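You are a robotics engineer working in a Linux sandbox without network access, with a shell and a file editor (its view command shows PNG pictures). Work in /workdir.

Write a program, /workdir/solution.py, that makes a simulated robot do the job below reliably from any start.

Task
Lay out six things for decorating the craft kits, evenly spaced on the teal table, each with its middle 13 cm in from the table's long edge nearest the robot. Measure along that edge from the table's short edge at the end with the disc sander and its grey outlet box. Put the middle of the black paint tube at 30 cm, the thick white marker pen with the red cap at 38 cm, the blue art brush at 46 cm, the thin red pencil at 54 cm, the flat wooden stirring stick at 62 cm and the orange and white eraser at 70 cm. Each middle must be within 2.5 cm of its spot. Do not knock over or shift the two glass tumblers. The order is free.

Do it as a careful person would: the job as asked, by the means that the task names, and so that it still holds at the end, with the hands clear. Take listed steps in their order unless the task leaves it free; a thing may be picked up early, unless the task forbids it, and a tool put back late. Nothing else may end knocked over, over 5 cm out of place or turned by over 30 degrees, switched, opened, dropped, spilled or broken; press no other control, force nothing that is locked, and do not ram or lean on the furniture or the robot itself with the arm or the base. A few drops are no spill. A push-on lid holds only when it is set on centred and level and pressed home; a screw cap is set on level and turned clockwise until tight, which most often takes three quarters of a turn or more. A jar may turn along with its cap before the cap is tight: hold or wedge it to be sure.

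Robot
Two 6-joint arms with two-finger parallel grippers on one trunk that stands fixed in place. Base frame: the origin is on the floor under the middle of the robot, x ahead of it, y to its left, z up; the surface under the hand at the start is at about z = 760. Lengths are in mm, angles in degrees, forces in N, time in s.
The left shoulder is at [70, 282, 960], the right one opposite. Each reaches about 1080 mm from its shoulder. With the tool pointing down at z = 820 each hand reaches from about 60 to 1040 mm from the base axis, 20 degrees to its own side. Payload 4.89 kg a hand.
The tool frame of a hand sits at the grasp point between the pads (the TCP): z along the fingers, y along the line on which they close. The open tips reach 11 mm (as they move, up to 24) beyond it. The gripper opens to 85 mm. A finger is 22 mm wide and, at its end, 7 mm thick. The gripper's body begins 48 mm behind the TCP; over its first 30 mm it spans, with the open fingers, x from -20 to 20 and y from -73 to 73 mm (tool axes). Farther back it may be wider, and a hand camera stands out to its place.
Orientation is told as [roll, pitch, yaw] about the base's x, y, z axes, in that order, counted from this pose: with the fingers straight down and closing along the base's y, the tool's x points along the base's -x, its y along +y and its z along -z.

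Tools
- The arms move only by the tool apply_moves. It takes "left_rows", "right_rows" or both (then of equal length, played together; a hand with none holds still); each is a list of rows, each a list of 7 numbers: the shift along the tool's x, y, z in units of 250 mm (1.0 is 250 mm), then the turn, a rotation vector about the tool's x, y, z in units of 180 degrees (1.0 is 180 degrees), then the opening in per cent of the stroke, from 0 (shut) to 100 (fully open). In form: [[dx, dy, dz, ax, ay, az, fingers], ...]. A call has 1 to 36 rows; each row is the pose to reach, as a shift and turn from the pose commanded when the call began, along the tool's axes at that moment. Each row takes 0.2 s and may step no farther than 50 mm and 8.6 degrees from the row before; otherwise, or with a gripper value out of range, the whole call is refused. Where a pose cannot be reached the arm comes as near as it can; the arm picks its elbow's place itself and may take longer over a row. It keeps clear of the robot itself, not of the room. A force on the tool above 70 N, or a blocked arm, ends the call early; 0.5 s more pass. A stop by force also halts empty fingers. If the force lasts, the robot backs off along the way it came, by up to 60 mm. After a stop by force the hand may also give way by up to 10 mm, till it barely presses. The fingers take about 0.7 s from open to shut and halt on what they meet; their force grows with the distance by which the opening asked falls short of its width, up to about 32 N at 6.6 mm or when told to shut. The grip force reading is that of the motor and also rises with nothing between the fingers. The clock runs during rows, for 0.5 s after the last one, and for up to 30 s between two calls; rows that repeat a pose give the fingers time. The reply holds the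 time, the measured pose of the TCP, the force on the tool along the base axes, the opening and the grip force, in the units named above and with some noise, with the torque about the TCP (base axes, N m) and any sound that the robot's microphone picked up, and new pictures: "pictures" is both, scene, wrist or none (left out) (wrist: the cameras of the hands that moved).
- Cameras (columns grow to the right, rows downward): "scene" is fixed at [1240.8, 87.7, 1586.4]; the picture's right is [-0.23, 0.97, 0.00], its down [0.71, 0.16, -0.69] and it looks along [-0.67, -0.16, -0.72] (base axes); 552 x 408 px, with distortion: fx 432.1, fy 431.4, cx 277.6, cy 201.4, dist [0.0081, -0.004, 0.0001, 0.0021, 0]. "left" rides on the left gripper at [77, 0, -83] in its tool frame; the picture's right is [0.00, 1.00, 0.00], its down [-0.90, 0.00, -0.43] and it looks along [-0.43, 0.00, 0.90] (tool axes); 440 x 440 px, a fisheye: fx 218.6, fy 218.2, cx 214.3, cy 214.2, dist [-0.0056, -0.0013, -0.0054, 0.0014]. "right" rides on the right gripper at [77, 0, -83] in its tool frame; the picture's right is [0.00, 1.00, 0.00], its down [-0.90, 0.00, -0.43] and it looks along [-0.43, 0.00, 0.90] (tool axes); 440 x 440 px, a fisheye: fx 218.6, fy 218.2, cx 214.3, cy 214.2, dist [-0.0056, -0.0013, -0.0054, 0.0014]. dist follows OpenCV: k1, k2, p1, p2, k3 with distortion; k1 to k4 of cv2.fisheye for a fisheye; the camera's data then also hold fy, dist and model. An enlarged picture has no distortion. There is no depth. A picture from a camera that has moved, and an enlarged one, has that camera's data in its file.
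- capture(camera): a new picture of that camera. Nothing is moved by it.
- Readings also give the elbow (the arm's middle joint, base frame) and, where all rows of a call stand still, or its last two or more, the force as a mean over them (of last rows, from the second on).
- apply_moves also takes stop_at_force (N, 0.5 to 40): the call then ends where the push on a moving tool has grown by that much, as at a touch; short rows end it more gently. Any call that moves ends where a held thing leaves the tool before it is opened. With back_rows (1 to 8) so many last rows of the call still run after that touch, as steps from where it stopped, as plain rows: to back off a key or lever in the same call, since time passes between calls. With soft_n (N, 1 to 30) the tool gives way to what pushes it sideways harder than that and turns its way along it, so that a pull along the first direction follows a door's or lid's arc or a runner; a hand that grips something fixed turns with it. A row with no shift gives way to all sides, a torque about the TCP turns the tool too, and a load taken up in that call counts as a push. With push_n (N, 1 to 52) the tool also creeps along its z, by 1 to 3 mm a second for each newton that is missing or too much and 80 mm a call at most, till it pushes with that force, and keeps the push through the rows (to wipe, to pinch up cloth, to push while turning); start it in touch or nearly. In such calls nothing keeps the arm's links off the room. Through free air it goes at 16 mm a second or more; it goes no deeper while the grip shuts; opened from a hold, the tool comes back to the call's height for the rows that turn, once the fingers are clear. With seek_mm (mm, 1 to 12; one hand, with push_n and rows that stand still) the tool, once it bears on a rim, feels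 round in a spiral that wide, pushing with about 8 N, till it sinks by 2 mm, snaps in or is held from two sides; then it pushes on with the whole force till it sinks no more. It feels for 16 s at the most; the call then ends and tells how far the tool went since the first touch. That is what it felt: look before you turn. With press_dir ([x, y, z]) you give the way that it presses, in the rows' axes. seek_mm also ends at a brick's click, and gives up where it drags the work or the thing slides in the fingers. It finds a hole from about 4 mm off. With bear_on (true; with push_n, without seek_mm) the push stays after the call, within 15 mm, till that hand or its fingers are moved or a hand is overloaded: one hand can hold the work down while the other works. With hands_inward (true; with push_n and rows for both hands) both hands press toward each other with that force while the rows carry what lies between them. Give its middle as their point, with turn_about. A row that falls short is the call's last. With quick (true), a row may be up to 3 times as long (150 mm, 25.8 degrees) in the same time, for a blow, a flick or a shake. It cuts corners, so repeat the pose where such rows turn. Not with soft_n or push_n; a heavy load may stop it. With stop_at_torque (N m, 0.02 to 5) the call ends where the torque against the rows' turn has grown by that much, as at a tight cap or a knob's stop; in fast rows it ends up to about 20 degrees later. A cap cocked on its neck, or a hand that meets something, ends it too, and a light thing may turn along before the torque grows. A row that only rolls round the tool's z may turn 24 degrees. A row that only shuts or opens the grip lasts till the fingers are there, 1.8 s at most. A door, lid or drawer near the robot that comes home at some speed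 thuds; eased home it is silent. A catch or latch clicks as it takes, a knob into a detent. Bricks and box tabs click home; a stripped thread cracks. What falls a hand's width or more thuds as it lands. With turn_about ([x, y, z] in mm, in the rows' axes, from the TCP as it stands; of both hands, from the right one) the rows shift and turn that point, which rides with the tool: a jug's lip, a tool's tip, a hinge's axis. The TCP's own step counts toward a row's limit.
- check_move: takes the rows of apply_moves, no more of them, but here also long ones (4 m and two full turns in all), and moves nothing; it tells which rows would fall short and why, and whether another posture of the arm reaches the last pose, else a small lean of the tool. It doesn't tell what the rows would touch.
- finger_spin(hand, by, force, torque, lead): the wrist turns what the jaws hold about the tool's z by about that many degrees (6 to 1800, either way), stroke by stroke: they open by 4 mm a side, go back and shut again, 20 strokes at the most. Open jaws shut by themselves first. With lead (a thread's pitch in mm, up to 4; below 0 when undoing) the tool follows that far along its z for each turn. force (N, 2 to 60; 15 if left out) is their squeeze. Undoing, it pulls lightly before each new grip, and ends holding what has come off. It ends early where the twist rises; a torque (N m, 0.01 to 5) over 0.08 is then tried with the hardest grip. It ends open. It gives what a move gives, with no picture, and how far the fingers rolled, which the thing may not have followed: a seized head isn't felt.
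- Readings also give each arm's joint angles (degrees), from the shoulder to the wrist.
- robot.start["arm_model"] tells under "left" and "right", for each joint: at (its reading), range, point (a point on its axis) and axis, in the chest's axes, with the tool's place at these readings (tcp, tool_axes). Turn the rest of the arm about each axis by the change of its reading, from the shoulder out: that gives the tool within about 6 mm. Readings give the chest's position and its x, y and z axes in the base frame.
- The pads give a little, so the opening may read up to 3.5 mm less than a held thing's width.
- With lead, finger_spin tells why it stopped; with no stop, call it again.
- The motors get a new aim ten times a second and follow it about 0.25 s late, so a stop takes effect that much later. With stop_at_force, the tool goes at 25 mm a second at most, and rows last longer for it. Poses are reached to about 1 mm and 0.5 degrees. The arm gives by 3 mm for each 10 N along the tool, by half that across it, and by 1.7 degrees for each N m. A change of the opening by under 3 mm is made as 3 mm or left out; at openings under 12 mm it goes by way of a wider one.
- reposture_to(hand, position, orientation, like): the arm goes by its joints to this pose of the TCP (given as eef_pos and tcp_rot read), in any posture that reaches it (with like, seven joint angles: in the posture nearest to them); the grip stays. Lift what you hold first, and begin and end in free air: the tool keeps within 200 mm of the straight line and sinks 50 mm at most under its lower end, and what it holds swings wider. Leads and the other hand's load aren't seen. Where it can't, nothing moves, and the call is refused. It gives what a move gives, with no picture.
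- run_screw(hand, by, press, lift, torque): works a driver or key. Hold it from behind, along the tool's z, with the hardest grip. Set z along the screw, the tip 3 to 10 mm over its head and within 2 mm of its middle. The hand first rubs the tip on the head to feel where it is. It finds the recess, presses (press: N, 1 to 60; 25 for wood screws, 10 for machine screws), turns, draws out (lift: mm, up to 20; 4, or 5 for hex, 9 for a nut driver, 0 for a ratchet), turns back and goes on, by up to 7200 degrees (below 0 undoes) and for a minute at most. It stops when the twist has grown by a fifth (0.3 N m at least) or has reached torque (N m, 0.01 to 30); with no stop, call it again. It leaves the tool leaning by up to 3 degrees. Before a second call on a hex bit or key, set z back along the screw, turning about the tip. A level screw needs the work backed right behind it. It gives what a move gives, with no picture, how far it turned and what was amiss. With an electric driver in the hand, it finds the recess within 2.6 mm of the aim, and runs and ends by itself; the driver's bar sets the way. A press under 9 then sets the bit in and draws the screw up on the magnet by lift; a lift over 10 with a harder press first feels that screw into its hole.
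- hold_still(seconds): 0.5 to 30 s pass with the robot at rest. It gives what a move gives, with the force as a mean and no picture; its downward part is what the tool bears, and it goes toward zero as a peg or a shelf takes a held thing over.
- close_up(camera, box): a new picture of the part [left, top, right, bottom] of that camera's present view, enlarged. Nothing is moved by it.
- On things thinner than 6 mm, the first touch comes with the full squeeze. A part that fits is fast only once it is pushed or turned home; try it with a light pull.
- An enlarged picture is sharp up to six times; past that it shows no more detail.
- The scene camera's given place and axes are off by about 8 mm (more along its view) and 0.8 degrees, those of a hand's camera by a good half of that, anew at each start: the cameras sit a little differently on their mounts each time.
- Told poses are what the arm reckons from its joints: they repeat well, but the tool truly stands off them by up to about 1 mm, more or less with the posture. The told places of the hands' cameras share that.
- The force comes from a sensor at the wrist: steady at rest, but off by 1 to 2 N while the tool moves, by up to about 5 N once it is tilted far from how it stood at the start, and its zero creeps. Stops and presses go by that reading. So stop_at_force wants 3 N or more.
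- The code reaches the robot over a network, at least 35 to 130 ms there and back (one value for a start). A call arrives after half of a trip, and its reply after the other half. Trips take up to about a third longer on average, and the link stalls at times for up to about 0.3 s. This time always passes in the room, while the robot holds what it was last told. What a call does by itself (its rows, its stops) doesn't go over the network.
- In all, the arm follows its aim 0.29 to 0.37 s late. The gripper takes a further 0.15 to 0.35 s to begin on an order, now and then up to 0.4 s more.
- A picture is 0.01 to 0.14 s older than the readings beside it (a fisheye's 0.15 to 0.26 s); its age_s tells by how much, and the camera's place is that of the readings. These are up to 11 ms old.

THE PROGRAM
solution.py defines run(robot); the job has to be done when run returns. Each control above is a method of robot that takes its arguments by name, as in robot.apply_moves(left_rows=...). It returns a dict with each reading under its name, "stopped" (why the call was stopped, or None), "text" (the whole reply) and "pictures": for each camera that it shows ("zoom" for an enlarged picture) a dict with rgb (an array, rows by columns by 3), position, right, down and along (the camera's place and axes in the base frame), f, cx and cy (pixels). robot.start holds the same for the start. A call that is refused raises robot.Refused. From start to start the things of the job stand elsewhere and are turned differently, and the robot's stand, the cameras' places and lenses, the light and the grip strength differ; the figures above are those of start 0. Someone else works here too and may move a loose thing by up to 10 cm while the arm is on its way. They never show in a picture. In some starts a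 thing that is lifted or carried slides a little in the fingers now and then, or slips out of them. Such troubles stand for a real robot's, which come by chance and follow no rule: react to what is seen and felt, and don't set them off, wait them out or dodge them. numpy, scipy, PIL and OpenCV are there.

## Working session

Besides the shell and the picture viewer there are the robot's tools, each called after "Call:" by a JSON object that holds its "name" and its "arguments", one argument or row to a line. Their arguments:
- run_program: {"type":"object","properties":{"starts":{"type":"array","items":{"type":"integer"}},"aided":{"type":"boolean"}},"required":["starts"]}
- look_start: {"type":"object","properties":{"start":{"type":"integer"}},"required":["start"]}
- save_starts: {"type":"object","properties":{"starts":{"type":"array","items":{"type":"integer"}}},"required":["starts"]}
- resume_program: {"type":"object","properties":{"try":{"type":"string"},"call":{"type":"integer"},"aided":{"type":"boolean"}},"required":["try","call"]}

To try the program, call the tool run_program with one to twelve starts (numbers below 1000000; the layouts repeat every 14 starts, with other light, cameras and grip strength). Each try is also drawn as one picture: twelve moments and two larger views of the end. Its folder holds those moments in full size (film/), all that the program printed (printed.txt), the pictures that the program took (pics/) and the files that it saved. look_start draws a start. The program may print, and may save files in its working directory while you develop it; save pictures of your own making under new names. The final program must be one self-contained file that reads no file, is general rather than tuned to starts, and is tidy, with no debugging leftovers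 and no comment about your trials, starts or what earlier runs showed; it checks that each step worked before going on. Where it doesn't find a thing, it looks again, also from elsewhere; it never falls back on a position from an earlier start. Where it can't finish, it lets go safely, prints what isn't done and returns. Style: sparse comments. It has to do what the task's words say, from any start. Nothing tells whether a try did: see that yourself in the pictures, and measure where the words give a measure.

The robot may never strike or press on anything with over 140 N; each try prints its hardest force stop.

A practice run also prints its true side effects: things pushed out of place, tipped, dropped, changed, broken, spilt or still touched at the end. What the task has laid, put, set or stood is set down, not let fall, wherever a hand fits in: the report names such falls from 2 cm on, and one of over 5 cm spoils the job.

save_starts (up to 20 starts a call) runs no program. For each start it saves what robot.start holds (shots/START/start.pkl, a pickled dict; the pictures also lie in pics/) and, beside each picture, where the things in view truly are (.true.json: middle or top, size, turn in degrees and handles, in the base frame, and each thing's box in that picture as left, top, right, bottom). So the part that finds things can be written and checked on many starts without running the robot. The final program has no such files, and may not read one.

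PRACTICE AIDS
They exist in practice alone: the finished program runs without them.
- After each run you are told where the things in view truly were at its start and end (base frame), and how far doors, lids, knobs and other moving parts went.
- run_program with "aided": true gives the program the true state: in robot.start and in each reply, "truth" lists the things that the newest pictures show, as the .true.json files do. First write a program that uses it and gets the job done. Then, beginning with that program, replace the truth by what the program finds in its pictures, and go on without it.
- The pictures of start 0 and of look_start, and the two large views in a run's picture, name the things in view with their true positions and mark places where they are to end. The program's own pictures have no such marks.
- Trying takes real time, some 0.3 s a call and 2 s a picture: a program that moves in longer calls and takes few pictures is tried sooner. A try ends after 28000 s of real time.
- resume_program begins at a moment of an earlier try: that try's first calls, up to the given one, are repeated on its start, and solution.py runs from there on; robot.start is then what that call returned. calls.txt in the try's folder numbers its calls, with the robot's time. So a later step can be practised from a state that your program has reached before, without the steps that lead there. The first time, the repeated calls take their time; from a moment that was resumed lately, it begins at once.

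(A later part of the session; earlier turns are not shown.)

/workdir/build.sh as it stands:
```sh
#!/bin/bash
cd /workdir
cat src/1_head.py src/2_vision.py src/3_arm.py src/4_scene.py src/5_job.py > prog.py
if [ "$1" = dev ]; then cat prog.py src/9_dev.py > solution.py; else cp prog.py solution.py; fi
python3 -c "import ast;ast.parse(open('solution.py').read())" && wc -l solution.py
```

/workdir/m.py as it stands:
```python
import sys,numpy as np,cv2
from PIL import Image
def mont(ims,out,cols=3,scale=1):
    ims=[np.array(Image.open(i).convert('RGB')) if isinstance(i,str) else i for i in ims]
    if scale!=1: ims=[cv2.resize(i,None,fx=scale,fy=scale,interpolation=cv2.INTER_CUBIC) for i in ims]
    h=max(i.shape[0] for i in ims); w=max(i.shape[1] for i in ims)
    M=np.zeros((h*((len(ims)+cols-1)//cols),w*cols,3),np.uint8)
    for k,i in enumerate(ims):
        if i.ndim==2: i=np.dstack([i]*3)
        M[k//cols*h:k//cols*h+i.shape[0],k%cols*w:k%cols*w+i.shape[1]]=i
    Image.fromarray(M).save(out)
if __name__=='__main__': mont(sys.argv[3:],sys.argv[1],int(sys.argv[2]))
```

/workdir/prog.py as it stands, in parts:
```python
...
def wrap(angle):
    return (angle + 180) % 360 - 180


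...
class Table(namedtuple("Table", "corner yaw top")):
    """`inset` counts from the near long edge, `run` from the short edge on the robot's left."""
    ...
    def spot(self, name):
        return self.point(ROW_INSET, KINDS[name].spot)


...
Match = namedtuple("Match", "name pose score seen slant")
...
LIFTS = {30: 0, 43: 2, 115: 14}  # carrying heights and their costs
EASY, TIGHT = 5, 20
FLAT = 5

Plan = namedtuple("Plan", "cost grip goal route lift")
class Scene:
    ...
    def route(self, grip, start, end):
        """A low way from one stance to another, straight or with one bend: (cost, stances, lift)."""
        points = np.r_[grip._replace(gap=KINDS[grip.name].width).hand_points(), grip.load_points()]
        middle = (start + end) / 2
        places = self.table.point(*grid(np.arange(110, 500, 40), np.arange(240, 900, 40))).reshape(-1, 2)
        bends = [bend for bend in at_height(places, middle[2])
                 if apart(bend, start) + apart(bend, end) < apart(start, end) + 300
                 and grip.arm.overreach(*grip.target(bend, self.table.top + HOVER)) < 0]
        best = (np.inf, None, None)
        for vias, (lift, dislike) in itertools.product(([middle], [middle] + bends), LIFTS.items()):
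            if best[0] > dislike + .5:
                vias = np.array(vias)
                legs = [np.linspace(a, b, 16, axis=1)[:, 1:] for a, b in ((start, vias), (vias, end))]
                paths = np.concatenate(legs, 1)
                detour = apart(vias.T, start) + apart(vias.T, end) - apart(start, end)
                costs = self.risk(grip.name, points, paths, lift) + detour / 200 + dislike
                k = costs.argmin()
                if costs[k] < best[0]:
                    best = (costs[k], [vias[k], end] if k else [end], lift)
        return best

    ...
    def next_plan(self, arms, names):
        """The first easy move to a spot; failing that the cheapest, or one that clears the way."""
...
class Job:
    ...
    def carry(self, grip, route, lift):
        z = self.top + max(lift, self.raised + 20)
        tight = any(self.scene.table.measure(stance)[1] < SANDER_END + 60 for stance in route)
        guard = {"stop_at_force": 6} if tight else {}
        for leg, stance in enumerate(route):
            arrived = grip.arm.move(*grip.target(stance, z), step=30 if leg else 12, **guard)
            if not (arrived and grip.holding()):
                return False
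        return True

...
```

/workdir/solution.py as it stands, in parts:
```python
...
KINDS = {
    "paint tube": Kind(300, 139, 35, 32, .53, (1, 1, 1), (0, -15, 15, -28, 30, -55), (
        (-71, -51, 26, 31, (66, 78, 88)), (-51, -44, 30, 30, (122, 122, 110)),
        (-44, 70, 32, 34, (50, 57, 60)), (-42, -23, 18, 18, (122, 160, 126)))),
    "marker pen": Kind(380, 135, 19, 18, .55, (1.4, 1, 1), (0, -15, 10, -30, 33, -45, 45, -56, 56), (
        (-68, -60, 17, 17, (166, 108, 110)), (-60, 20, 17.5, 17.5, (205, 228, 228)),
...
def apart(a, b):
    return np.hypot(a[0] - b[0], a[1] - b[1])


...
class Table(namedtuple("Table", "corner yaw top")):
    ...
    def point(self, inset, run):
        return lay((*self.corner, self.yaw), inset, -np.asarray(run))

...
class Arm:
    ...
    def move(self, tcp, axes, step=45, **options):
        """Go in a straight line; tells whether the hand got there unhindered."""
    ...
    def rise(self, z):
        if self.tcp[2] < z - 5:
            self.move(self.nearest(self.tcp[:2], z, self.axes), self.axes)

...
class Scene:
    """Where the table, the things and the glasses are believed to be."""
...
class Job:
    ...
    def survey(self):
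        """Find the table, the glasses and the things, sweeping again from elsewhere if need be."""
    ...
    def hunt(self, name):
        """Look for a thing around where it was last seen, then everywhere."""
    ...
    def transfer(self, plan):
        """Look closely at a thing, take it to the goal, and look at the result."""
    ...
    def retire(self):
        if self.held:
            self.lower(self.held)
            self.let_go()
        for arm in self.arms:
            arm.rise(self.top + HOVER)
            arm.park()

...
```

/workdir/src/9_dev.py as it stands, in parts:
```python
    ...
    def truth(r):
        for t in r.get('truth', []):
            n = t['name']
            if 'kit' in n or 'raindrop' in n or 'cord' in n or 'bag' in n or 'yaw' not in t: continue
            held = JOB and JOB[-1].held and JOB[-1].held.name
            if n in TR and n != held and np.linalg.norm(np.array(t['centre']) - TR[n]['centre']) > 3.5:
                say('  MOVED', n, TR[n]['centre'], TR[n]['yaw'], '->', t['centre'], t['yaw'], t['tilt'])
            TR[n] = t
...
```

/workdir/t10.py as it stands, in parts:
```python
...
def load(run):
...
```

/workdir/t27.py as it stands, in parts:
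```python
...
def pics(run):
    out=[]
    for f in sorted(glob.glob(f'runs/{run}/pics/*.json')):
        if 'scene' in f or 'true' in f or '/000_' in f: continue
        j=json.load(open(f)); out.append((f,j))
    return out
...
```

```bash
cd /workdir && cp final_v1.py solution.py; for s in 84004 8410 28013; do echo == $s; grep -B3 -A5 "^stirring stick" runs/016_start$s/log.txt | grep -v "look\|plan\|seen [a-z]" | cut -c1-150 | head -30; done
```

```text
== 84004
  low stirring stick [ 1.7  2.  -0.5] score 0.78 seen 0.95
    200.8 left [875.8, -45.4, 787.1] [0.2, -25.2, 0.5] 18.0 [-0.9, -0.3, 2.7] 
stirring stick l 0 180 -25 36 cost 0.3 legs 1 lift 30 ok 18.0
    202.1 left [875.6, -45.2, 813.2] [0.3, -25.1, 0.0] 18.0 [-1.2, 0.3, -0.5] 
    205.0 left [569.9, -23.8, 817.3] [0.0, -24.8, 0.0] 18.0 [-0.6, 0.4, -0.2] 
    207.6 left [570.0, -24.1, 787.0] [-0.1, -24.8, 0.0] 18.0 [-1.0, 0.3, 1.5] stopped in row 10 (left hand): the force on the tool changed by as much 
    209.4 left [570.0, -24.1, 787.0] [-0.1, -24.8, 0.0] 36.4 [-1.0, 0.2, 0.4] 
    210.7 left [569.8, -23.5, 910.0] [-0.1, -24.8, 0.0] 36.4 [-0.9, -0.3, -0.2] 
== 8410
    189.2 right [803.6, -35.5, 784.9] [-0.1, -25.2, 0.6] 36.4 [0.8, 0.0, 0.9] stopped in row 15 (right hand): the force on the tool changed by as much
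  low stirring stick [ 2.4 12.7 -4.2] score 0.13 seen 0.85
stirring stick r 0 180 -25 36 cost 0.0 legs 1 lift 30 FAILED z 759.6 36.4
    190.6 right [803.7, -35.6, 909.6] [-0.1, -25.2, 0.6] 36.4 [1.2, 0.5, 0.0] 
    191.7 right [804.0, -35.6, 960.5] [0.0, -25.2, 0.6] 36.4 [0.8, -0.4, -0.6] 
    193.4 right [803.5, -35.5, 960.2] [-0.3, 0.1, 0.7] 85.3 [-0.1, 0.4, 0.2] 
    194.4 right [803.7, -35.7, 910.5] [0.1, -0.2, 0.1] 85.3 [0.7, 0.5, 0.5] 
--
  low stirring stick [ 0.2 -0.2 -0.3] score 0.79 seen 0.95
    212.3 right [730.6, -83.6, 786.2] [0.1, -24.8, 0.1] 18.0 [1.1, -0.9, 2.7] 
stirring stick r 0 180 -25 36 cost 0.0 legs 1 lift 30 ok 18.0
    213.5 right [731.6, -83.2, 814.1] [0.2, -24.8, 0.0] 18.0 [0.8, -0.4, -0.3] 
    215.6 right [521.5, -70.1, 814.3] [-0.1, -25.2, -0.3] 18.0 [0.8, -0.3, 0.0] 
    218.1 right [522.1, -70.2, 786.5] [-0.1, -25.2, -0.3] 18.0 [0.9, 0.9, 0.7] stopped in row 9 (right hand): the force on the tool changed by as much
    219.7 right [522.1, -70.2, 786.5] [-0.1, -25.2, -0.3] 36.4 [0.6, 0.5, 0.2] 
    221.0 right [522.1, -70.3, 910.1] [0.0, -25.2, -0.3] 36.4 [0.7, 0.0, -0.4] 
== 28013
  low stirring stick [ 0.2  1.5 -0.2] score 0.75 seen 0.95
    133.3 right [690.8, -11.2, 786.4] [0.0, -25.1, -0.3] 18.1 [1.5, -1.7, 3.0] 
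stirring stick r 0 180 -25 36 cost 0.0 legs 1 lift 30 ok 18.1
    134.7 right [690.6, -11.3, 814.2] [0.1, -25.0, 0.2] 18.1 [1.2, -1.5, 0.4] 
    137.1 right [472.2, -24.4, 815.4] [0.0, -25.1, 0.2] 18.1 [1.8, -1.3, 0.4] 
    139.9 right [471.4, -24.8, 786.4] [0.0, -25.1, 0.2] 18.1 [1.2, -1.3, 1.0] stopped in row 10 (right hand): the force on the tool changed by as much
    141.7 right [471.4, -24.8, 786.4] [0.0, -25.1, 0.2] 36.5 [1.5, -1.4, 0.3] 
    143.0 right [471.7, -24.7, 910.2] [0.1, -25.1, 0.2] 36.5 [1.7, -1.1, 0.1] 
```

```bash
cd /workdir && cat > src/7_stress.py <<'E'


# ---- dev only: stress test
VARIANTS = ('A', 'light', 'p33', 'press', 'A', 'pen')
def run(robot):
    job = Job(robot)
    for arm in job.arms: arm.rise(1010)
    job.survey(); sc = job.scene; res = {}; V = ['A']; log = open('log.txt', 'w')
    sf0, feel0, grips0, hold0, read0 = Arm.set_fingers, Arm.feel, Scene.grips, Job.carry, Arm.read
    EV = []
    def read(s, r):
        read0(s, r); print(V[0], r['clock'], r[s.side + '_eef_pos'], s.gap, r[s.side + '_gripper_force'], r[s.side + '_contact_force'], (r['stopped'] or '')[:70], file=log)
    def sf(s, o):
        if o == 0 and V[0] == 'light': o = 14.5
        if o == 0 and V[0] == 'press': s.move(s.tcp - [0, 0, 1.5], s.axes)
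        sf0(s, o)
        if o < 15: EV.append(round(s.gap, 1))
    def grips(s, arms, name, goal):
        s.attempts = []
        for c, g, a, b in grips0(s, arms, name, goal):
            if V[0] == 'pen' or g.pitch == (-33 if V[0] == 'p33' else -25): yield c, g, a, b
    def carry(s, grip, *a):
        ok = hold0(s, grip, *a); EV.append('ok' if ok else 'LOST@%.0f' % apart(grip.arm.tcp, a[0][0])); return ok
    Arm.set_fingers, Scene.grips, Job.carry, Arm.read = sf, grips, carry, read
    home = {n: sc.things[n].pose[:2].copy() for n in ('stirring stick', 'marker pen')}
    for k in range(42):
        V[0] = VARIANTS[k % len(VARIANTS)]; n = 'marker pen' if V[0] == 'pen' else 'stirring stick'
        if n not in sc.things: job.hunt(n)
        near = sc.table.point(90, KINDS[n].spot)
        goal = max((home[n], near), key=lambda g: apart(g, sc.things[n].pose))
        plan = sc.plan(job.arms[:1], n, goal); EV.clear()
        if plan.grip: job.transfer(plan)
        off = round(float(apart(sc.things[n].pose, goal))) if n in sc.things else -1
        res.setdefault(V[0], []).append('.' if EV[-1:] == ['ok'] and off < 8 else (k, *EV, off))
    for v, r in res.items(): print(v, *r)
    job.retire()
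E
cat final_v1.py src/7_stress.py > solution.py
```

```text
(no output)
```

Call:
{"name": "run_program", "arguments": {
  "starts": [84004,3503,6307],
  "aided": true
}}

```text
start 84004: the program ran to its end; ended at 1181 s after 703 calls; force stops 0; side effects: none; picture: runs/017_start84004/film.png
truly, at the start (base frame, mm): paint tube middle [529.0, -290.0, 775.0], turned 160.0 degrees; craft table middle [1116.0, -500.0, 739.0], turned 90.0 degrees; marker pen middle [817.0, 183.0, 769.0], turned -180.0 degrees; art brush middle [689.0, 99.0, 765.0], turned 180.0 degrees; pencil middle [693.0, -8.0, 764.0], turned 180.0 degrees; stirring stick middle [876.0, -43.0, 761.0], turned 180.0 degrees; eraser middle [478.0, -191.0, 766.0], turned -180.0 degrees; tumbler middle [495.0, -553.0, 806.0], turned -79.0 degrees; rinsing glass middle [780.0, 271.0, 806.0], turned 23.0 degrees; disc sander plug middle [632.0, 450.0, 845.0], turned 90.0 degrees; disc sander cord middle [793.0, 422.0, 768.0]; craft kit in cellophane middle [735.0, -231.0, 765.0], turned 66.0 degrees; craft kit in cellophane middle [754.0, -358.0, 768.0], turned 68.0 degrees
truly, at the end (base frame, mm): paint tube middle [529.0, -290.0, 775.0], turned 160.0 degrees; craft table middle [1116.0, -500.0, 739.0], turned 90.0 degrees; marker pen middle [527.0, 217.0, 769.0], turned 180.0 degrees; art brush middle [689.0, 99.0, 765.0], turned 180.0 degrees; pencil middle [693.0, -3.0, 764.0], turned 178.0 degrees; stirring stick middle [887.0, -73.0, 761.0], turned -129.0 degrees; eraser middle [478.0, -191.0, 766.0], turned -180.0 degrees; tumbler middle [495.0, -553.0, 806.0], turned -79.0 degrees; rinsing glass middle [780.0, 271.0, 806.0], turned 23.0 degrees;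 paper gift bag middle [661.0, -664.0, 874.0]; disc sander plug middle [632.0, 450.0, 845.0], turned 90.0 degrees; paper gift bag middle [684.0, -798.0, 874.0]; paper gift bag middle [758.0, -657.0, 874.0]
truly, parts that move: sander switch turns from 8 (shut) to -8 (open) degrees: 8 at the start, 8 to 8 on the way, 8 at the end
A (0, 18.0, 'LOST@145', 255) (4, 18.0, 'ok', 42) . . (12, 18.0, 'LOST@293', 84) . . (22, 18.0, 'LOST@134', 130) (24, 18.0, 'LOST@33', 214) . (30, 18.0, 'LOST@342', 61) (34, 361) (36, 361) (40, 361)
light . . . . . (31, 18.0, 'LOST@109', 247) (37, 361)
p33 . . . . . (32, 18.0, 'LOST@244', 34) (38, 361)
press . . (15, 18.0, 'LOST@79', 334) (21, 18.0, 'LOST@254', 140) . (33, 361) (39, 361)
pen . . . . . . .

start 3503: the program ran to its end; ended at 1411 s after 832 calls; force stops 0; side effects: none; picture: runs/017_start3503/film.png
truly, at the start (base frame, mm): paint tube middle [429.0, -290.0, 775.0], turned 160.0 degrees; craft table middle [1016.0, -500.0, 739.0], turned 90.0 degrees; marker pen middle [606.0, 185.0, 769.0], turned -180.0 degrees; art brush middle [696.0, 112.0, 765.0], turned 180.0 degrees; pencil middle [804.0, 21.0, 764.0], turned 180.0 degrees; stirring stick middle [752.0, -41.0, 761.0], turned 180.0 degrees; eraser middle [370.0, -216.0, 766.0], turned 180.0 degrees; tumbler middle [437.0, -557.0, 806.0], turned -48.0 degrees; rinsing glass middle [620.0, 337.0, 806.0], turned 69.0 degrees; disc sander plug middle [532.0, 450.0, 845.0], turned 90.0 degrees; disc sander cord middle [693.0, 422.0, 768.0]; craft kit in cellophane middle [635.0, -231.0, 765.0], turned 66.0 degrees; craft kit in cellophane middle [654.0, -358.0, 768.0], turned 68.0 degrees; craft kit in cellophane middle [791.0, -277.0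, 771.0], turned 66.0 degrees
truly, at the end (base frame, mm): paint tube middle [429.0, -290.0, 775.0], turned 160.0 degrees; craft table middle [1016.0, -500.0, 739.0], turned 90.0 degrees; marker pen middle [430.0, 223.0, 768.0], turned 179.0 degrees; art brush middle [696.0, 112.0, 765.0], turned 180.0 degrees; pencil middle [804.0, 21.0, 764.0], turned 180.0 degrees; stirring stick middle [430.0, -21.0, 761.0], turned -180.0 degrees; eraser middle [370.0, -216.0, 766.0], turned 180.0 degrees; tumbler middle [437.0, -557.0, 806.0], turned -48.0 degrees; rinsing glass middle [620.0, 337.0, 806.0], turned 69.0 degrees; paper gift bag middle [561.0, -664.0, 874.0]; disc sander plug middle [532.0, 450.0, 845.0], turned 90.0 degrees; paper gift bag middle [658.0, -657.0, 874.0]; paper gift bag middle [584.0, -798.0, 874.0]; paper gift bag middle [658.0, -790.0, 874.0]; paper gift bag middle [737.0, -659.0, 874.0]
truly, parts that move: sander switch turns from 8 (shut) to -8 (open) degrees: 8 at the start, 8 to 8 on the way, 8 at the end
A . . . . . . . . . . . (34, 17.9, 'LOST@234', 128) (36, 17.9, 'LOST@180', 64) .
light . (7, 17.9, 'LOST@309', 68) . . . . .
p33 (2, 17.9, 'LOST@3', 321) . . (20, 17.9, 'LOST@280', 76) . . .
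press . (9, 17.9, 'LOST@87', 291) . . . . .
pen . . . . (29, 16.6, 'LOST@162', 79) . .

start 6307: the program ran to its end; ended at 1454 s after 833 calls; force stops 0; side effects: none; picture: runs/017_start6307/film.png
truly, at the start (base frame, mm): paint tube middle [529.0, -340.0, 775.0], turned 160.0 degrees; craft table middle [1116.0, -550.0, 739.0], turned 90.0 degrees; marker pen middle [798.0, 121.0, 769.0], turned -180.0 degrees; art brush middle [863.0, 90.0, 765.0], turned -180.0 degrees; pencil middle [873.0, 50.0, 764.0], turned -180.0 degrees; stirring stick middle [841.0, -94.0, 761.0], turned -180.0 degrees; eraser middle [501.0, -125.0, 766.0], turned -180.0 degrees; tumbler middle [485.0, -474.0, 806.0], turned -56.0 degrees; rinsing glass middle [873.0, 274.0, 806.0], turned 142.0 degrees; disc sander plug middle [632.0, 400.0, 845.0], turned 90.0 degrees; disc sander cord middle [793.0, 372.0, 768.0]; craft kit in cellophane middle [735.0, -281.0, 765.0], turned 66.0 degrees; craft kit in cellophane middle [754.0, -408.0, 768.0], turned 68.0 degrees; craft kit in cellophane middle [891.0, -327.0, 771.0], turned 66.0 degrees; craft kit in cellophane middle [877.0, -470.0, 773.0], turned 75.0 degrees
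truly, at the end (base frame, mm): paint tube middle [529.0, -340.0, 775.0], turned 160.0 degrees; craft table middle [1116.0, -550.0, 739.0], turned 90.0 degrees; marker pen middle [721.0, 131.0, 769.0], turned -180.0 degrees; art brush middle [863.0, 89.0, 765.0], turned -180.0 degrees; pencil middle [873.0, 50.0, 764.0], turned -180.0 degrees; stirring stick middle [843.0, -94.0, 761.0], turned -179.0 degrees; eraser middle [501.0, -125.0, 766.0], turned -180.0 degrees; tumbler middle [485.0, -474.0, 806.0], turned -56.0 degrees; rinsing glass middle [873.0, 274.0, 806.0], turned 142.0 degrees; paper gift bag middle [662.0, -714.0, 874.0]; disc sander plug middle [632.0, 400.0, 845.0], turned 90.0 degrees
truly, parts that move: sander switch turns from 8 (shut) to -8 (open) degrees: 8 at the start, 8 to 8 on the way, 8 at the end
A . . . . . . . . . (28, 17.9, 'ok', 29) . . . .
light . . (13, 17.9, 'LOST@240', 127) . . . .
p33 . . (14, 17.9, 'LOST@148', 71) . . . .
press (3, 17.9, 'LOST@162', 199) . . . (27, 17.9, 'LOST@308', 75) . .
pen . . . . . . (41, 20.4, 'LOST@159', 196)
```

```bash
cd /workdir && cp final_v1.py solution.py
```

```text
(no output)
```

```bash
cd /workdir && grep -v "^pen" runs/017_start84004/log.txt | tail -16 | cut -c1-130; python3 - <<'E'
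from t27 import *
P=pics('017_start84004'); ims=[]
for f,j in P[-7:-3]: ims.append(cv2.imread(f[:-5]+'.png')[:360])
cv2.imwrite('v/a.png',np.hstack(ims))
E
```

```text
light 1078.5 [693.0, -49.9, 909.7] 85.2 0.1 [-0.4, 0.0, -0.4] 
p33 1080.2 [693.4, -49.8, 959.6] 85.2 0.1 [-0.9, 0.9, -1.1] 
p33 1081.3 [625.7, -65.1, 959.7] 85.2 0.0 [-0.7, 1.0, -0.4] 
p33 1082.4 [626.7, -65.9, 910.6] 85.2 0.1 [-0.6, 0.9, -0.3] 
p33 1085.1 [622.6, -66.3, 910.3] 85.2 0.1 [-1.5, 0.1, 0.0] 
p33 1087.2 [622.6, -66.4, 910.1] 35.6 0.1 [-1.7, 0.0, -0.2] 
p33 1091.9 [622.5, -66.4, 830.1] 35.6 0.1 [-1.4, 0.1, 0.8] 
p33 1095.3 [623.3, -65.8, 785.6] 35.6 0.0 [-1.3, 0.6, 1.2] stopped in row 14 (left hand): the force on the tool changed by as muc
p33 1097.0 [623.0, -65.8, 786.5] 18.0 37.8 [-1.6, 1.3, 2.7] 
p33 1098.6 [622.6, -65.9, 814.6] 18.0 37.4 [-1.8, -0.2, -0.1] 
p33 1101.0 [869.2, -44.0, 813.8] 0.0 30.6 [-1.4, 0.5, 0.0] stopped in row 9 (left hand): the held thing left the tool; the comman
p33 1102.9 [869.2, -44.0, 813.7] 36.0 0.0 [-1.8, 0.5, -0.3] 
p33 1104.2 [869.5, -43.9, 910.5] 36.0 0.1 [-1.7, 0.1, -0.7] 
p33 1105.4 [869.3, -43.7, 959.2] 36.0 0.0 [-1.5, 0.3, -0.1] 
p33 1107.4 [825.0, -17.2, 960.7] 85.2 0.0 [-0.7, 1.2, -0.5] 
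p33 1108.7 [836.9, -23.8, 909.2] 85.2 0.0 [-0.8, 0.1, -0.4] 
```

View /workdir/v/a.png

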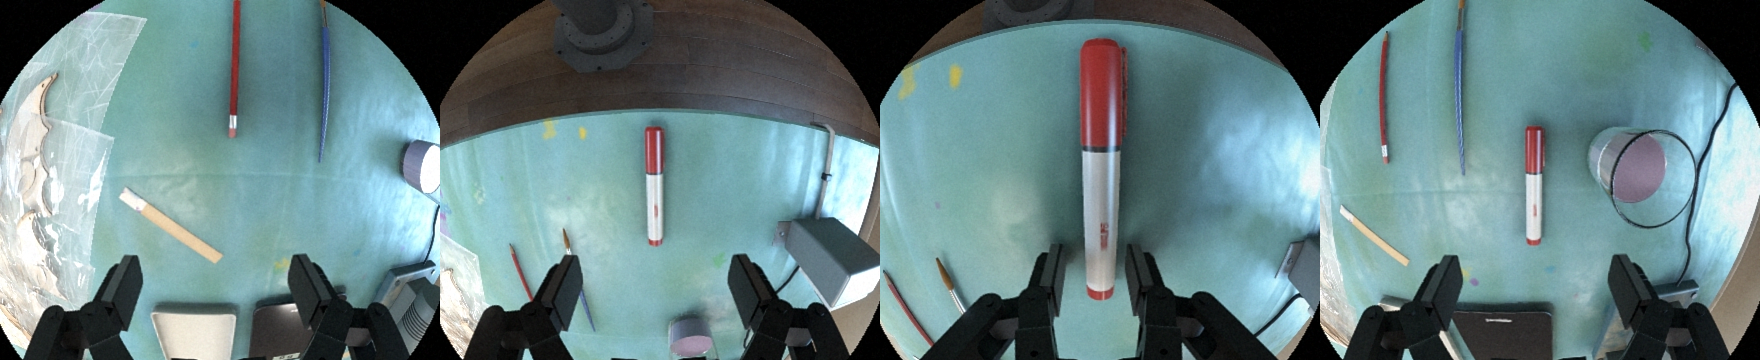

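```bash
cd /workdir && cat > t30.py <<'E'
from prog import *; import tr
class Rb: pass
def job(s):
    r=Rb(); r.start=tr.load(s); T=tr.truth(s); c=T['craft table']['centre']; tb=Table(np.array([c[0]-676,c[1]+1100.]),0,760)
    arms=[Arm(r,'left'),Arm(r,'right')]; sc=Scene([],tb); sc.glasses=[np.array(T[n]['centre'][:2]) for n in('rinsing glass','tumbler')]
    n='stirring stick'; bad=[]; N=0
    if s==4:
        sc.things[n]=Match(n,np.array([887,-73,-129.]),1,1,.3)
        print('left only',sc.plan(arms[:1],n,tb.spot(n)).grip,'both',sc.next_plan(arms,[n]).cost)
    for u,v,yaw in itertools.product((60,200,350,440,500),(480,560,640,700),range(0,360,30)):
        sc.things[n]=Match(n,np.array([*tb.point(u,v),yaw]),1,1,.3); N+=1
        if not sc.next_plan(arms,[n]).grip: bad.append((u,v,yaw))
    return s,N,bad
if __name__=='__main__':
    from multiprocessing import Pool
    for x in Pool(2).map(job,(4,7,11,3)): print(x)
E
OMP_NUM_THREADS=1 python3 t30.py
```

```text
left only None both 0.0
(4, 240, [])
(7, 240, [(500, 560, 90), (500, 560, 270)])
(11, 240, [])
(3, 240, [])
```

```bash
cd /workdir && python3 - <<'E'
def sub(f,a,b):
    s=open(f).read(); assert a in s,(f,a); open(f,'w').write(s.replace(a,b))
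sub('src/4_scene.py',"FLAT = 5\n","FLAT, FLAT_LIFT = 5, 14\n")
sub('src/4_scene.py',"""        best = (np.inf, None, None)
        for vias, (lift, dislike) in itertools.product(([middle], [middle] + bends), LIFTS.items()):
""","""        lifts = {FLAT_LIFT: 0, **LIFTS} if KINDS[grip.name].height < FLAT else LIFTS
        best = (np.inf, None, None)
        for vias, (lift, dislike) in itertools.product(([middle], [middle] + bends), lifts.items()):
""")
sub('src/5_job.py',"z = self.top + max(lift, self.raised + 20)","z = self.top + max(lift, self.raised + min(lift, 20))")
sub('src/7_stress.py',"VARIANTS = ('A', 'light', 'p33', 'press', 'A', 'pen')","VARIANTS = ('A',)")
sub('src/7_stress.py',"range(42)","range(24)")
sub('src/7_stress.py',"job.arms[:1]","job.arms")
sub('src/7_stress.py',"(k, *EV, off))","(k, *EV[1:], plan.lift, 'scatter', round(float(apart(sc.things[n].pose, plan.grip.arm.tcp))), round(float(wrap(sc.things[n].pose[2] - 180)))))")
E
./build.sh && cat prog.py src/7_stress.py > solution.py
```

```text
895 solution.py
```

Call:
{"name": "run_program", "arguments": {
  "starts": [84004,6307],
  "aided": true
}}

```text
start 84004: the program ran to its end; ended at 597 s after 373 calls; force stops 0; side effects: none; picture: runs/018_start84004/film.png
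truly, at the start (base frame, mm): paint tube middle [529.0, -290.0, 775.0], turned 160.0 degrees; craft table middle [1116.0, -500.0, 739.0], turned 90.0 degrees; marker pen middle [817.0, 183.0, 769.0], turned -180.0 degrees; art brush middle [689.0, 99.0, 765.0], turned 180.0 degrees; pencil middle [693.0, -8.0, 764.0], turned 180.0 degrees; stirring stick middle [876.0, -43.0, 761.0], turned 180.0 degrees; eraser middle [478.0, -191.0, 766.0], turned -180.0 degrees; tumbler middle [495.0, -553.0, 806.0], turned -79.0 degrees; rinsing glass middle [780.0, 271.0, 806.0], turned 23.0 degrees; disc sander plug middle [632.0, 450.0, 845.0], turned 90.0 degrees; disc sander cord middle [793.0, 422.0, 768.0]; craft kit in cellophane middle [735.0, -231.0, 765.0], turned 66.0 degrees; craft kit in cellophane middle [754.0, -358.0, 768.0], turned 68.0 degrees
truly, at the end (base frame, mm): paint tube middle [529.0, -290.0, 775.0], turned 160.0 degrees; craft table middle [1116.0, -500.0, 739.0], turned 90.0 degrees; marker pen middle [817.0, 183.0, 769.0], turned -180.0 degrees; art brush middle [689.0, 99.0, 765.0], turned 180.0 degrees; pencil middle [693.0, -8.0, 764.0], turned -180.0 degrees; stirring stick middle [576.0, -43.0, 761.0], turned -122.0 degrees; eraser middle [478.0, -191.0, 766.0], turned -180.0 degrees; tumbler middle [495.0, -553.0, 806.0], turned -79.0 degrees; rinsing glass middle [780.0, 271.0, 806.0], turned 23.0 degrees; paper gift bag middle [661.0, -664.0, 874.0]; disc sander plug middle [632.0, 450.0, 845.0], turned 90.0 degrees; paper gift bag middle [684.0, -798.0, 874.0]; paper gift bag middle [758.0, -657.0, 874.0]
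truly, parts that move: sander switch turns from 8 (shut) to -8 (open) degrees: 8 at the start, 8 to 8 on the way, 8 at the end
A . (1, 'LOST@79', 30, 'scatter', 41, 57) (2, 'LOST@1', 30, 'scatter', 8, 59) (3, 30, 'scatter', 1, 59) (4, 30, 'scatter', 1, 58) (5, 30, 'scatter', 1, 58) (6, 30, 'scatter', 1, 59) (7, 30, 'scatter', 1, 58) (8, 30, 'scatter', 1, 58) (9, 30, 'scatter', 0, 58) (10, 30, 'scatter', 0, 58) (11, 30, 'scatter', 0, 58) (12, 30, 'scatter', 1, 58) (13, 30, 'scatter', 0, 58) (14, 30, 'scatter', 0, 59) (15, 30, 'scatter', 0, 59) (16, 30, 'scatter', 0, 58) (17, 30, 'scatter', 1, 58) (18, 30, 'scatter', 1, 58) (19, 30, 'scatter', 1, 59) (20, 30, 'scatter', 0, 58) (21, 30, 'scatter', 0, 58) (22, 30, 'scatter', 1, 58) (23, 30, 'scatter', 0, 58)

start 6307: the program ran to its end; ended at 805 s after 476 calls; force stops 0; side effects: none; picture: runs/018_start6307/film.png
truly, at the start (base frame, mm): paint tube middle [529.0, -340.0, 775.0], turned 160.0 degrees; craft table middle [1116.0, -550.0, 739.0], turned 90.0 degrees; marker pen middle [798.0, 121.0, 769.0], turned -180.0 degrees; art brush middle [863.0, 90.0, 765.0], turned -180.0 degrees; pencil middle [873.0, 50.0, 764.0], turned -180.0 degrees; stirring stick middle [841.0, -94.0, 761.0], turned -180.0 degrees; eraser middle [501.0, -125.0, 766.0], turned -180.0 degrees; tumbler middle [485.0, -474.0, 806.0], turned -56.0 degrees; rinsing glass middle [873.0, 274.0, 806.0], turned 142.0 degrees; disc sander plug middle [632.0, 400.0, 845.0], turned 90.0 degrees; disc sander cord middle [793.0, 372.0, 768.0]; craft kit in cellophane middle [735.0, -281.0, 765.0], turned 66.0 degrees; craft kit in cellophane middle [754.0, -408.0, 768.0], turned 68.0 degrees; craft kit in cellophane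 middle [891.0, -327.0, 771.0], turned 66.0 degrees; craft kit in cellophane middle [877.0, -470.0, 773.0], turned 75.0 degrees
truly, at the end (base frame, mm): paint tube middle [529.0, -340.0, 775.0], turned 160.0 degrees; craft table middle [1116.0, -550.0, 739.0], turned 90.0 degrees; marker pen middle [798.0, 121.0, 769.0], turned -180.0 degrees; art brush middle [863.0, 90.0, 765.0], turned -180.0 degrees; pencil middle [873.0, 50.0, 764.0], turned -180.0 degrees; stirring stick middle [531.0, -59.0, 761.0], turned 175.0 degrees; eraser middle [501.0, -125.0, 766.0], turned -180.0 degrees; tumbler middle [485.0, -474.0, 806.0], turned -56.0 degrees; rinsing glass middle [873.0, 274.0, 806.0], turned 142.0 degrees; paper gift bag middle [662.0, -714.0, 874.0]; disc sander plug middle [632.0, 400.0, 845.0], turned 90.0 degrees
truly, parts that move: sander switch turns from 8 (shut) to -8 (open) degrees: 8 at the start, 8 to 8 on the way, 8 at the end
A . . . (3, 'LOST@285', 14, 'scatter', 52, 4) . . (6, 'LOST@298', 14, 'scatter', 51, -14) . . . . (11, 'LOST@122', 14, 'scatter', 53, 12) . . . . . . . . . (21, 'LOST@283', 14, 'scatter', 53, 24) (22, 'LOST@131', 14, 'scatter', 49, 18) (23, 'ok', 14, 'scatter', 13, -5)
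```

```bash
cd /workdir && ./build.sh && diff final_v1.py solution.py
```

```text
895 solution.py
521c521
< FLAT = 5
---
> FLAT, FLAT_LIFT = 5, 14
630a631
>         lifts = {FLAT_LIFT: 0, **LIFTS} if KINDS[grip.name].height < FLAT else LIFTS
632c633
<         for vias, (lift, dislike) in itertools.product(([middle], [middle] + bends), LIFTS.items()):
---
>         for vias, (lift, dislike) in itertools.product(([middle], [middle] + bends), lifts.items()):
779c780
<         z = self.top + max(lift, self.raised + 20)
---
>         z = self.top + max(lift, self.raised + min(lift, 20))
```

```bash
cd /workdir && tail -22 runs/018_start84004/log.txt | head -13 | cut -c1-130; python3 - <<'E'
from t27 import *
P=pics('018_start84004'); ims=[]
for f,j in P[-4:]: ims.append(cv2.imread(f[:-5]+'.png')[:360])
cv2.imwrite('v/a.png',np.hstack(ims))
E
```

```text
A 551.9 [574.1, -45.8, 909.8] 85.2 0.1 [-0.8, 0.6, -0.3] 
A 554.0 [574.5, -45.4, 910.4] 85.2 0.0 [1.0, 1.7, -1.2] 
A 555.9 [574.5, -45.3, 910.5] 36.0 0.1 [0.9, 1.7, -1.4] 
A 560.8 [573.8, -46.0, 829.7] 36.0 0.0 [0.6, 0.9, -1.1] 
A 564.2 [573.8, -46.3, 785.6] 36.0 0.1 [1.5, 2.6, -1.5] stopped in row 14 (right hand): the force on the tool changed by as mu
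A 565.6 [573.6, -45.7, 909.8] 36.0 0.0 [1.4, 1.5, -2.2] 
A 566.7 [573.7, -45.7, 960.3] 36.0 0.2 [1.7, 0.9, -1.8] 
A 568.8 [573.5, -45.8, 960.0] 85.2 0.1 [0.5, 0.6, -1.2] 
A 570.0 [574.5, -46.4, 910.3] 85.2 0.0 [-0.1, 1.4, -0.2] 
A 571.7 [574.3, -46.5, 959.4] 85.2 0.1 [0.3, 0.5, -1.5] 
A 572.6 [574.6, -46.4, 960.4] 85.2 0.1 [0.1, 0.4, -1.4] 
A 573.7 [573.5, -46.0, 909.9] 85.2 0.1 [0.0, 1.0, -0.1] 
A 575.8 [574.7, -46.0, 910.0] 85.2 0.0 [1.3, 1.5, -1.6] 
```

View /workdir/v/a.png

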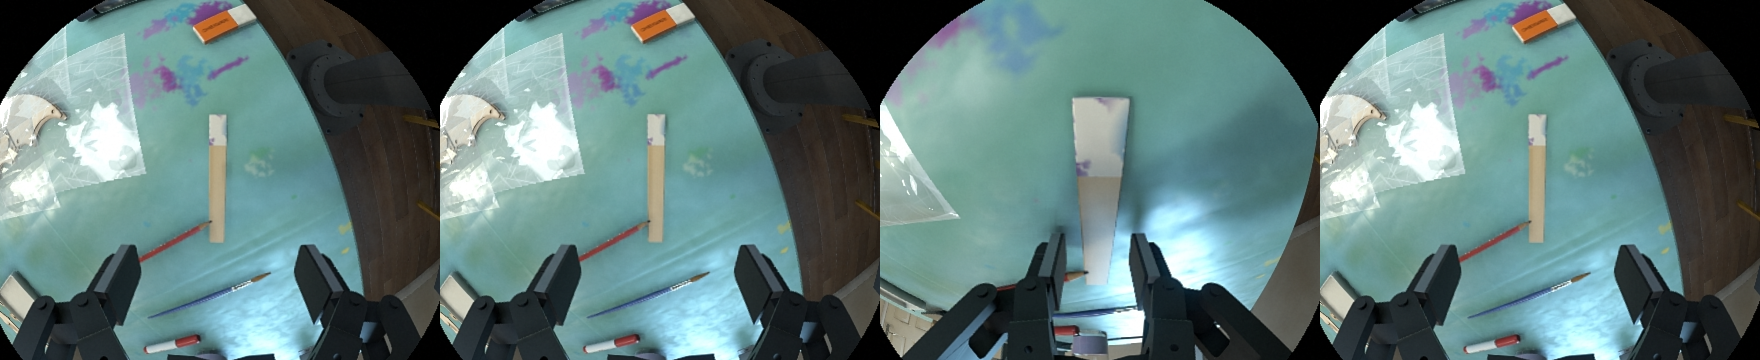

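```bash
cd /workdir && cp solution.py final_v2.py && md5sum solution.py && awk 'length>110' solution.py; grep -c "dev only" solution.py; python3 -c "print([(s,s%14) for s in (210000,224001,238002,252003,266004,280005,294006,308007,322008,336009,350010,364011,378012,392013)])"
```

```text
0c9bd2b4bd3ec0aa53d30a7fff3c9dfb  solution.py
0
[(210000, 0), (224001, 1), (238002, 2), (252003, 3), (266004, 4), (280005, 5), (294006, 6), (308007, 7), (322008, 8), (336009, 9), (350010, 10), (364011, 11), (378012, 12), (392013, 13)]
```

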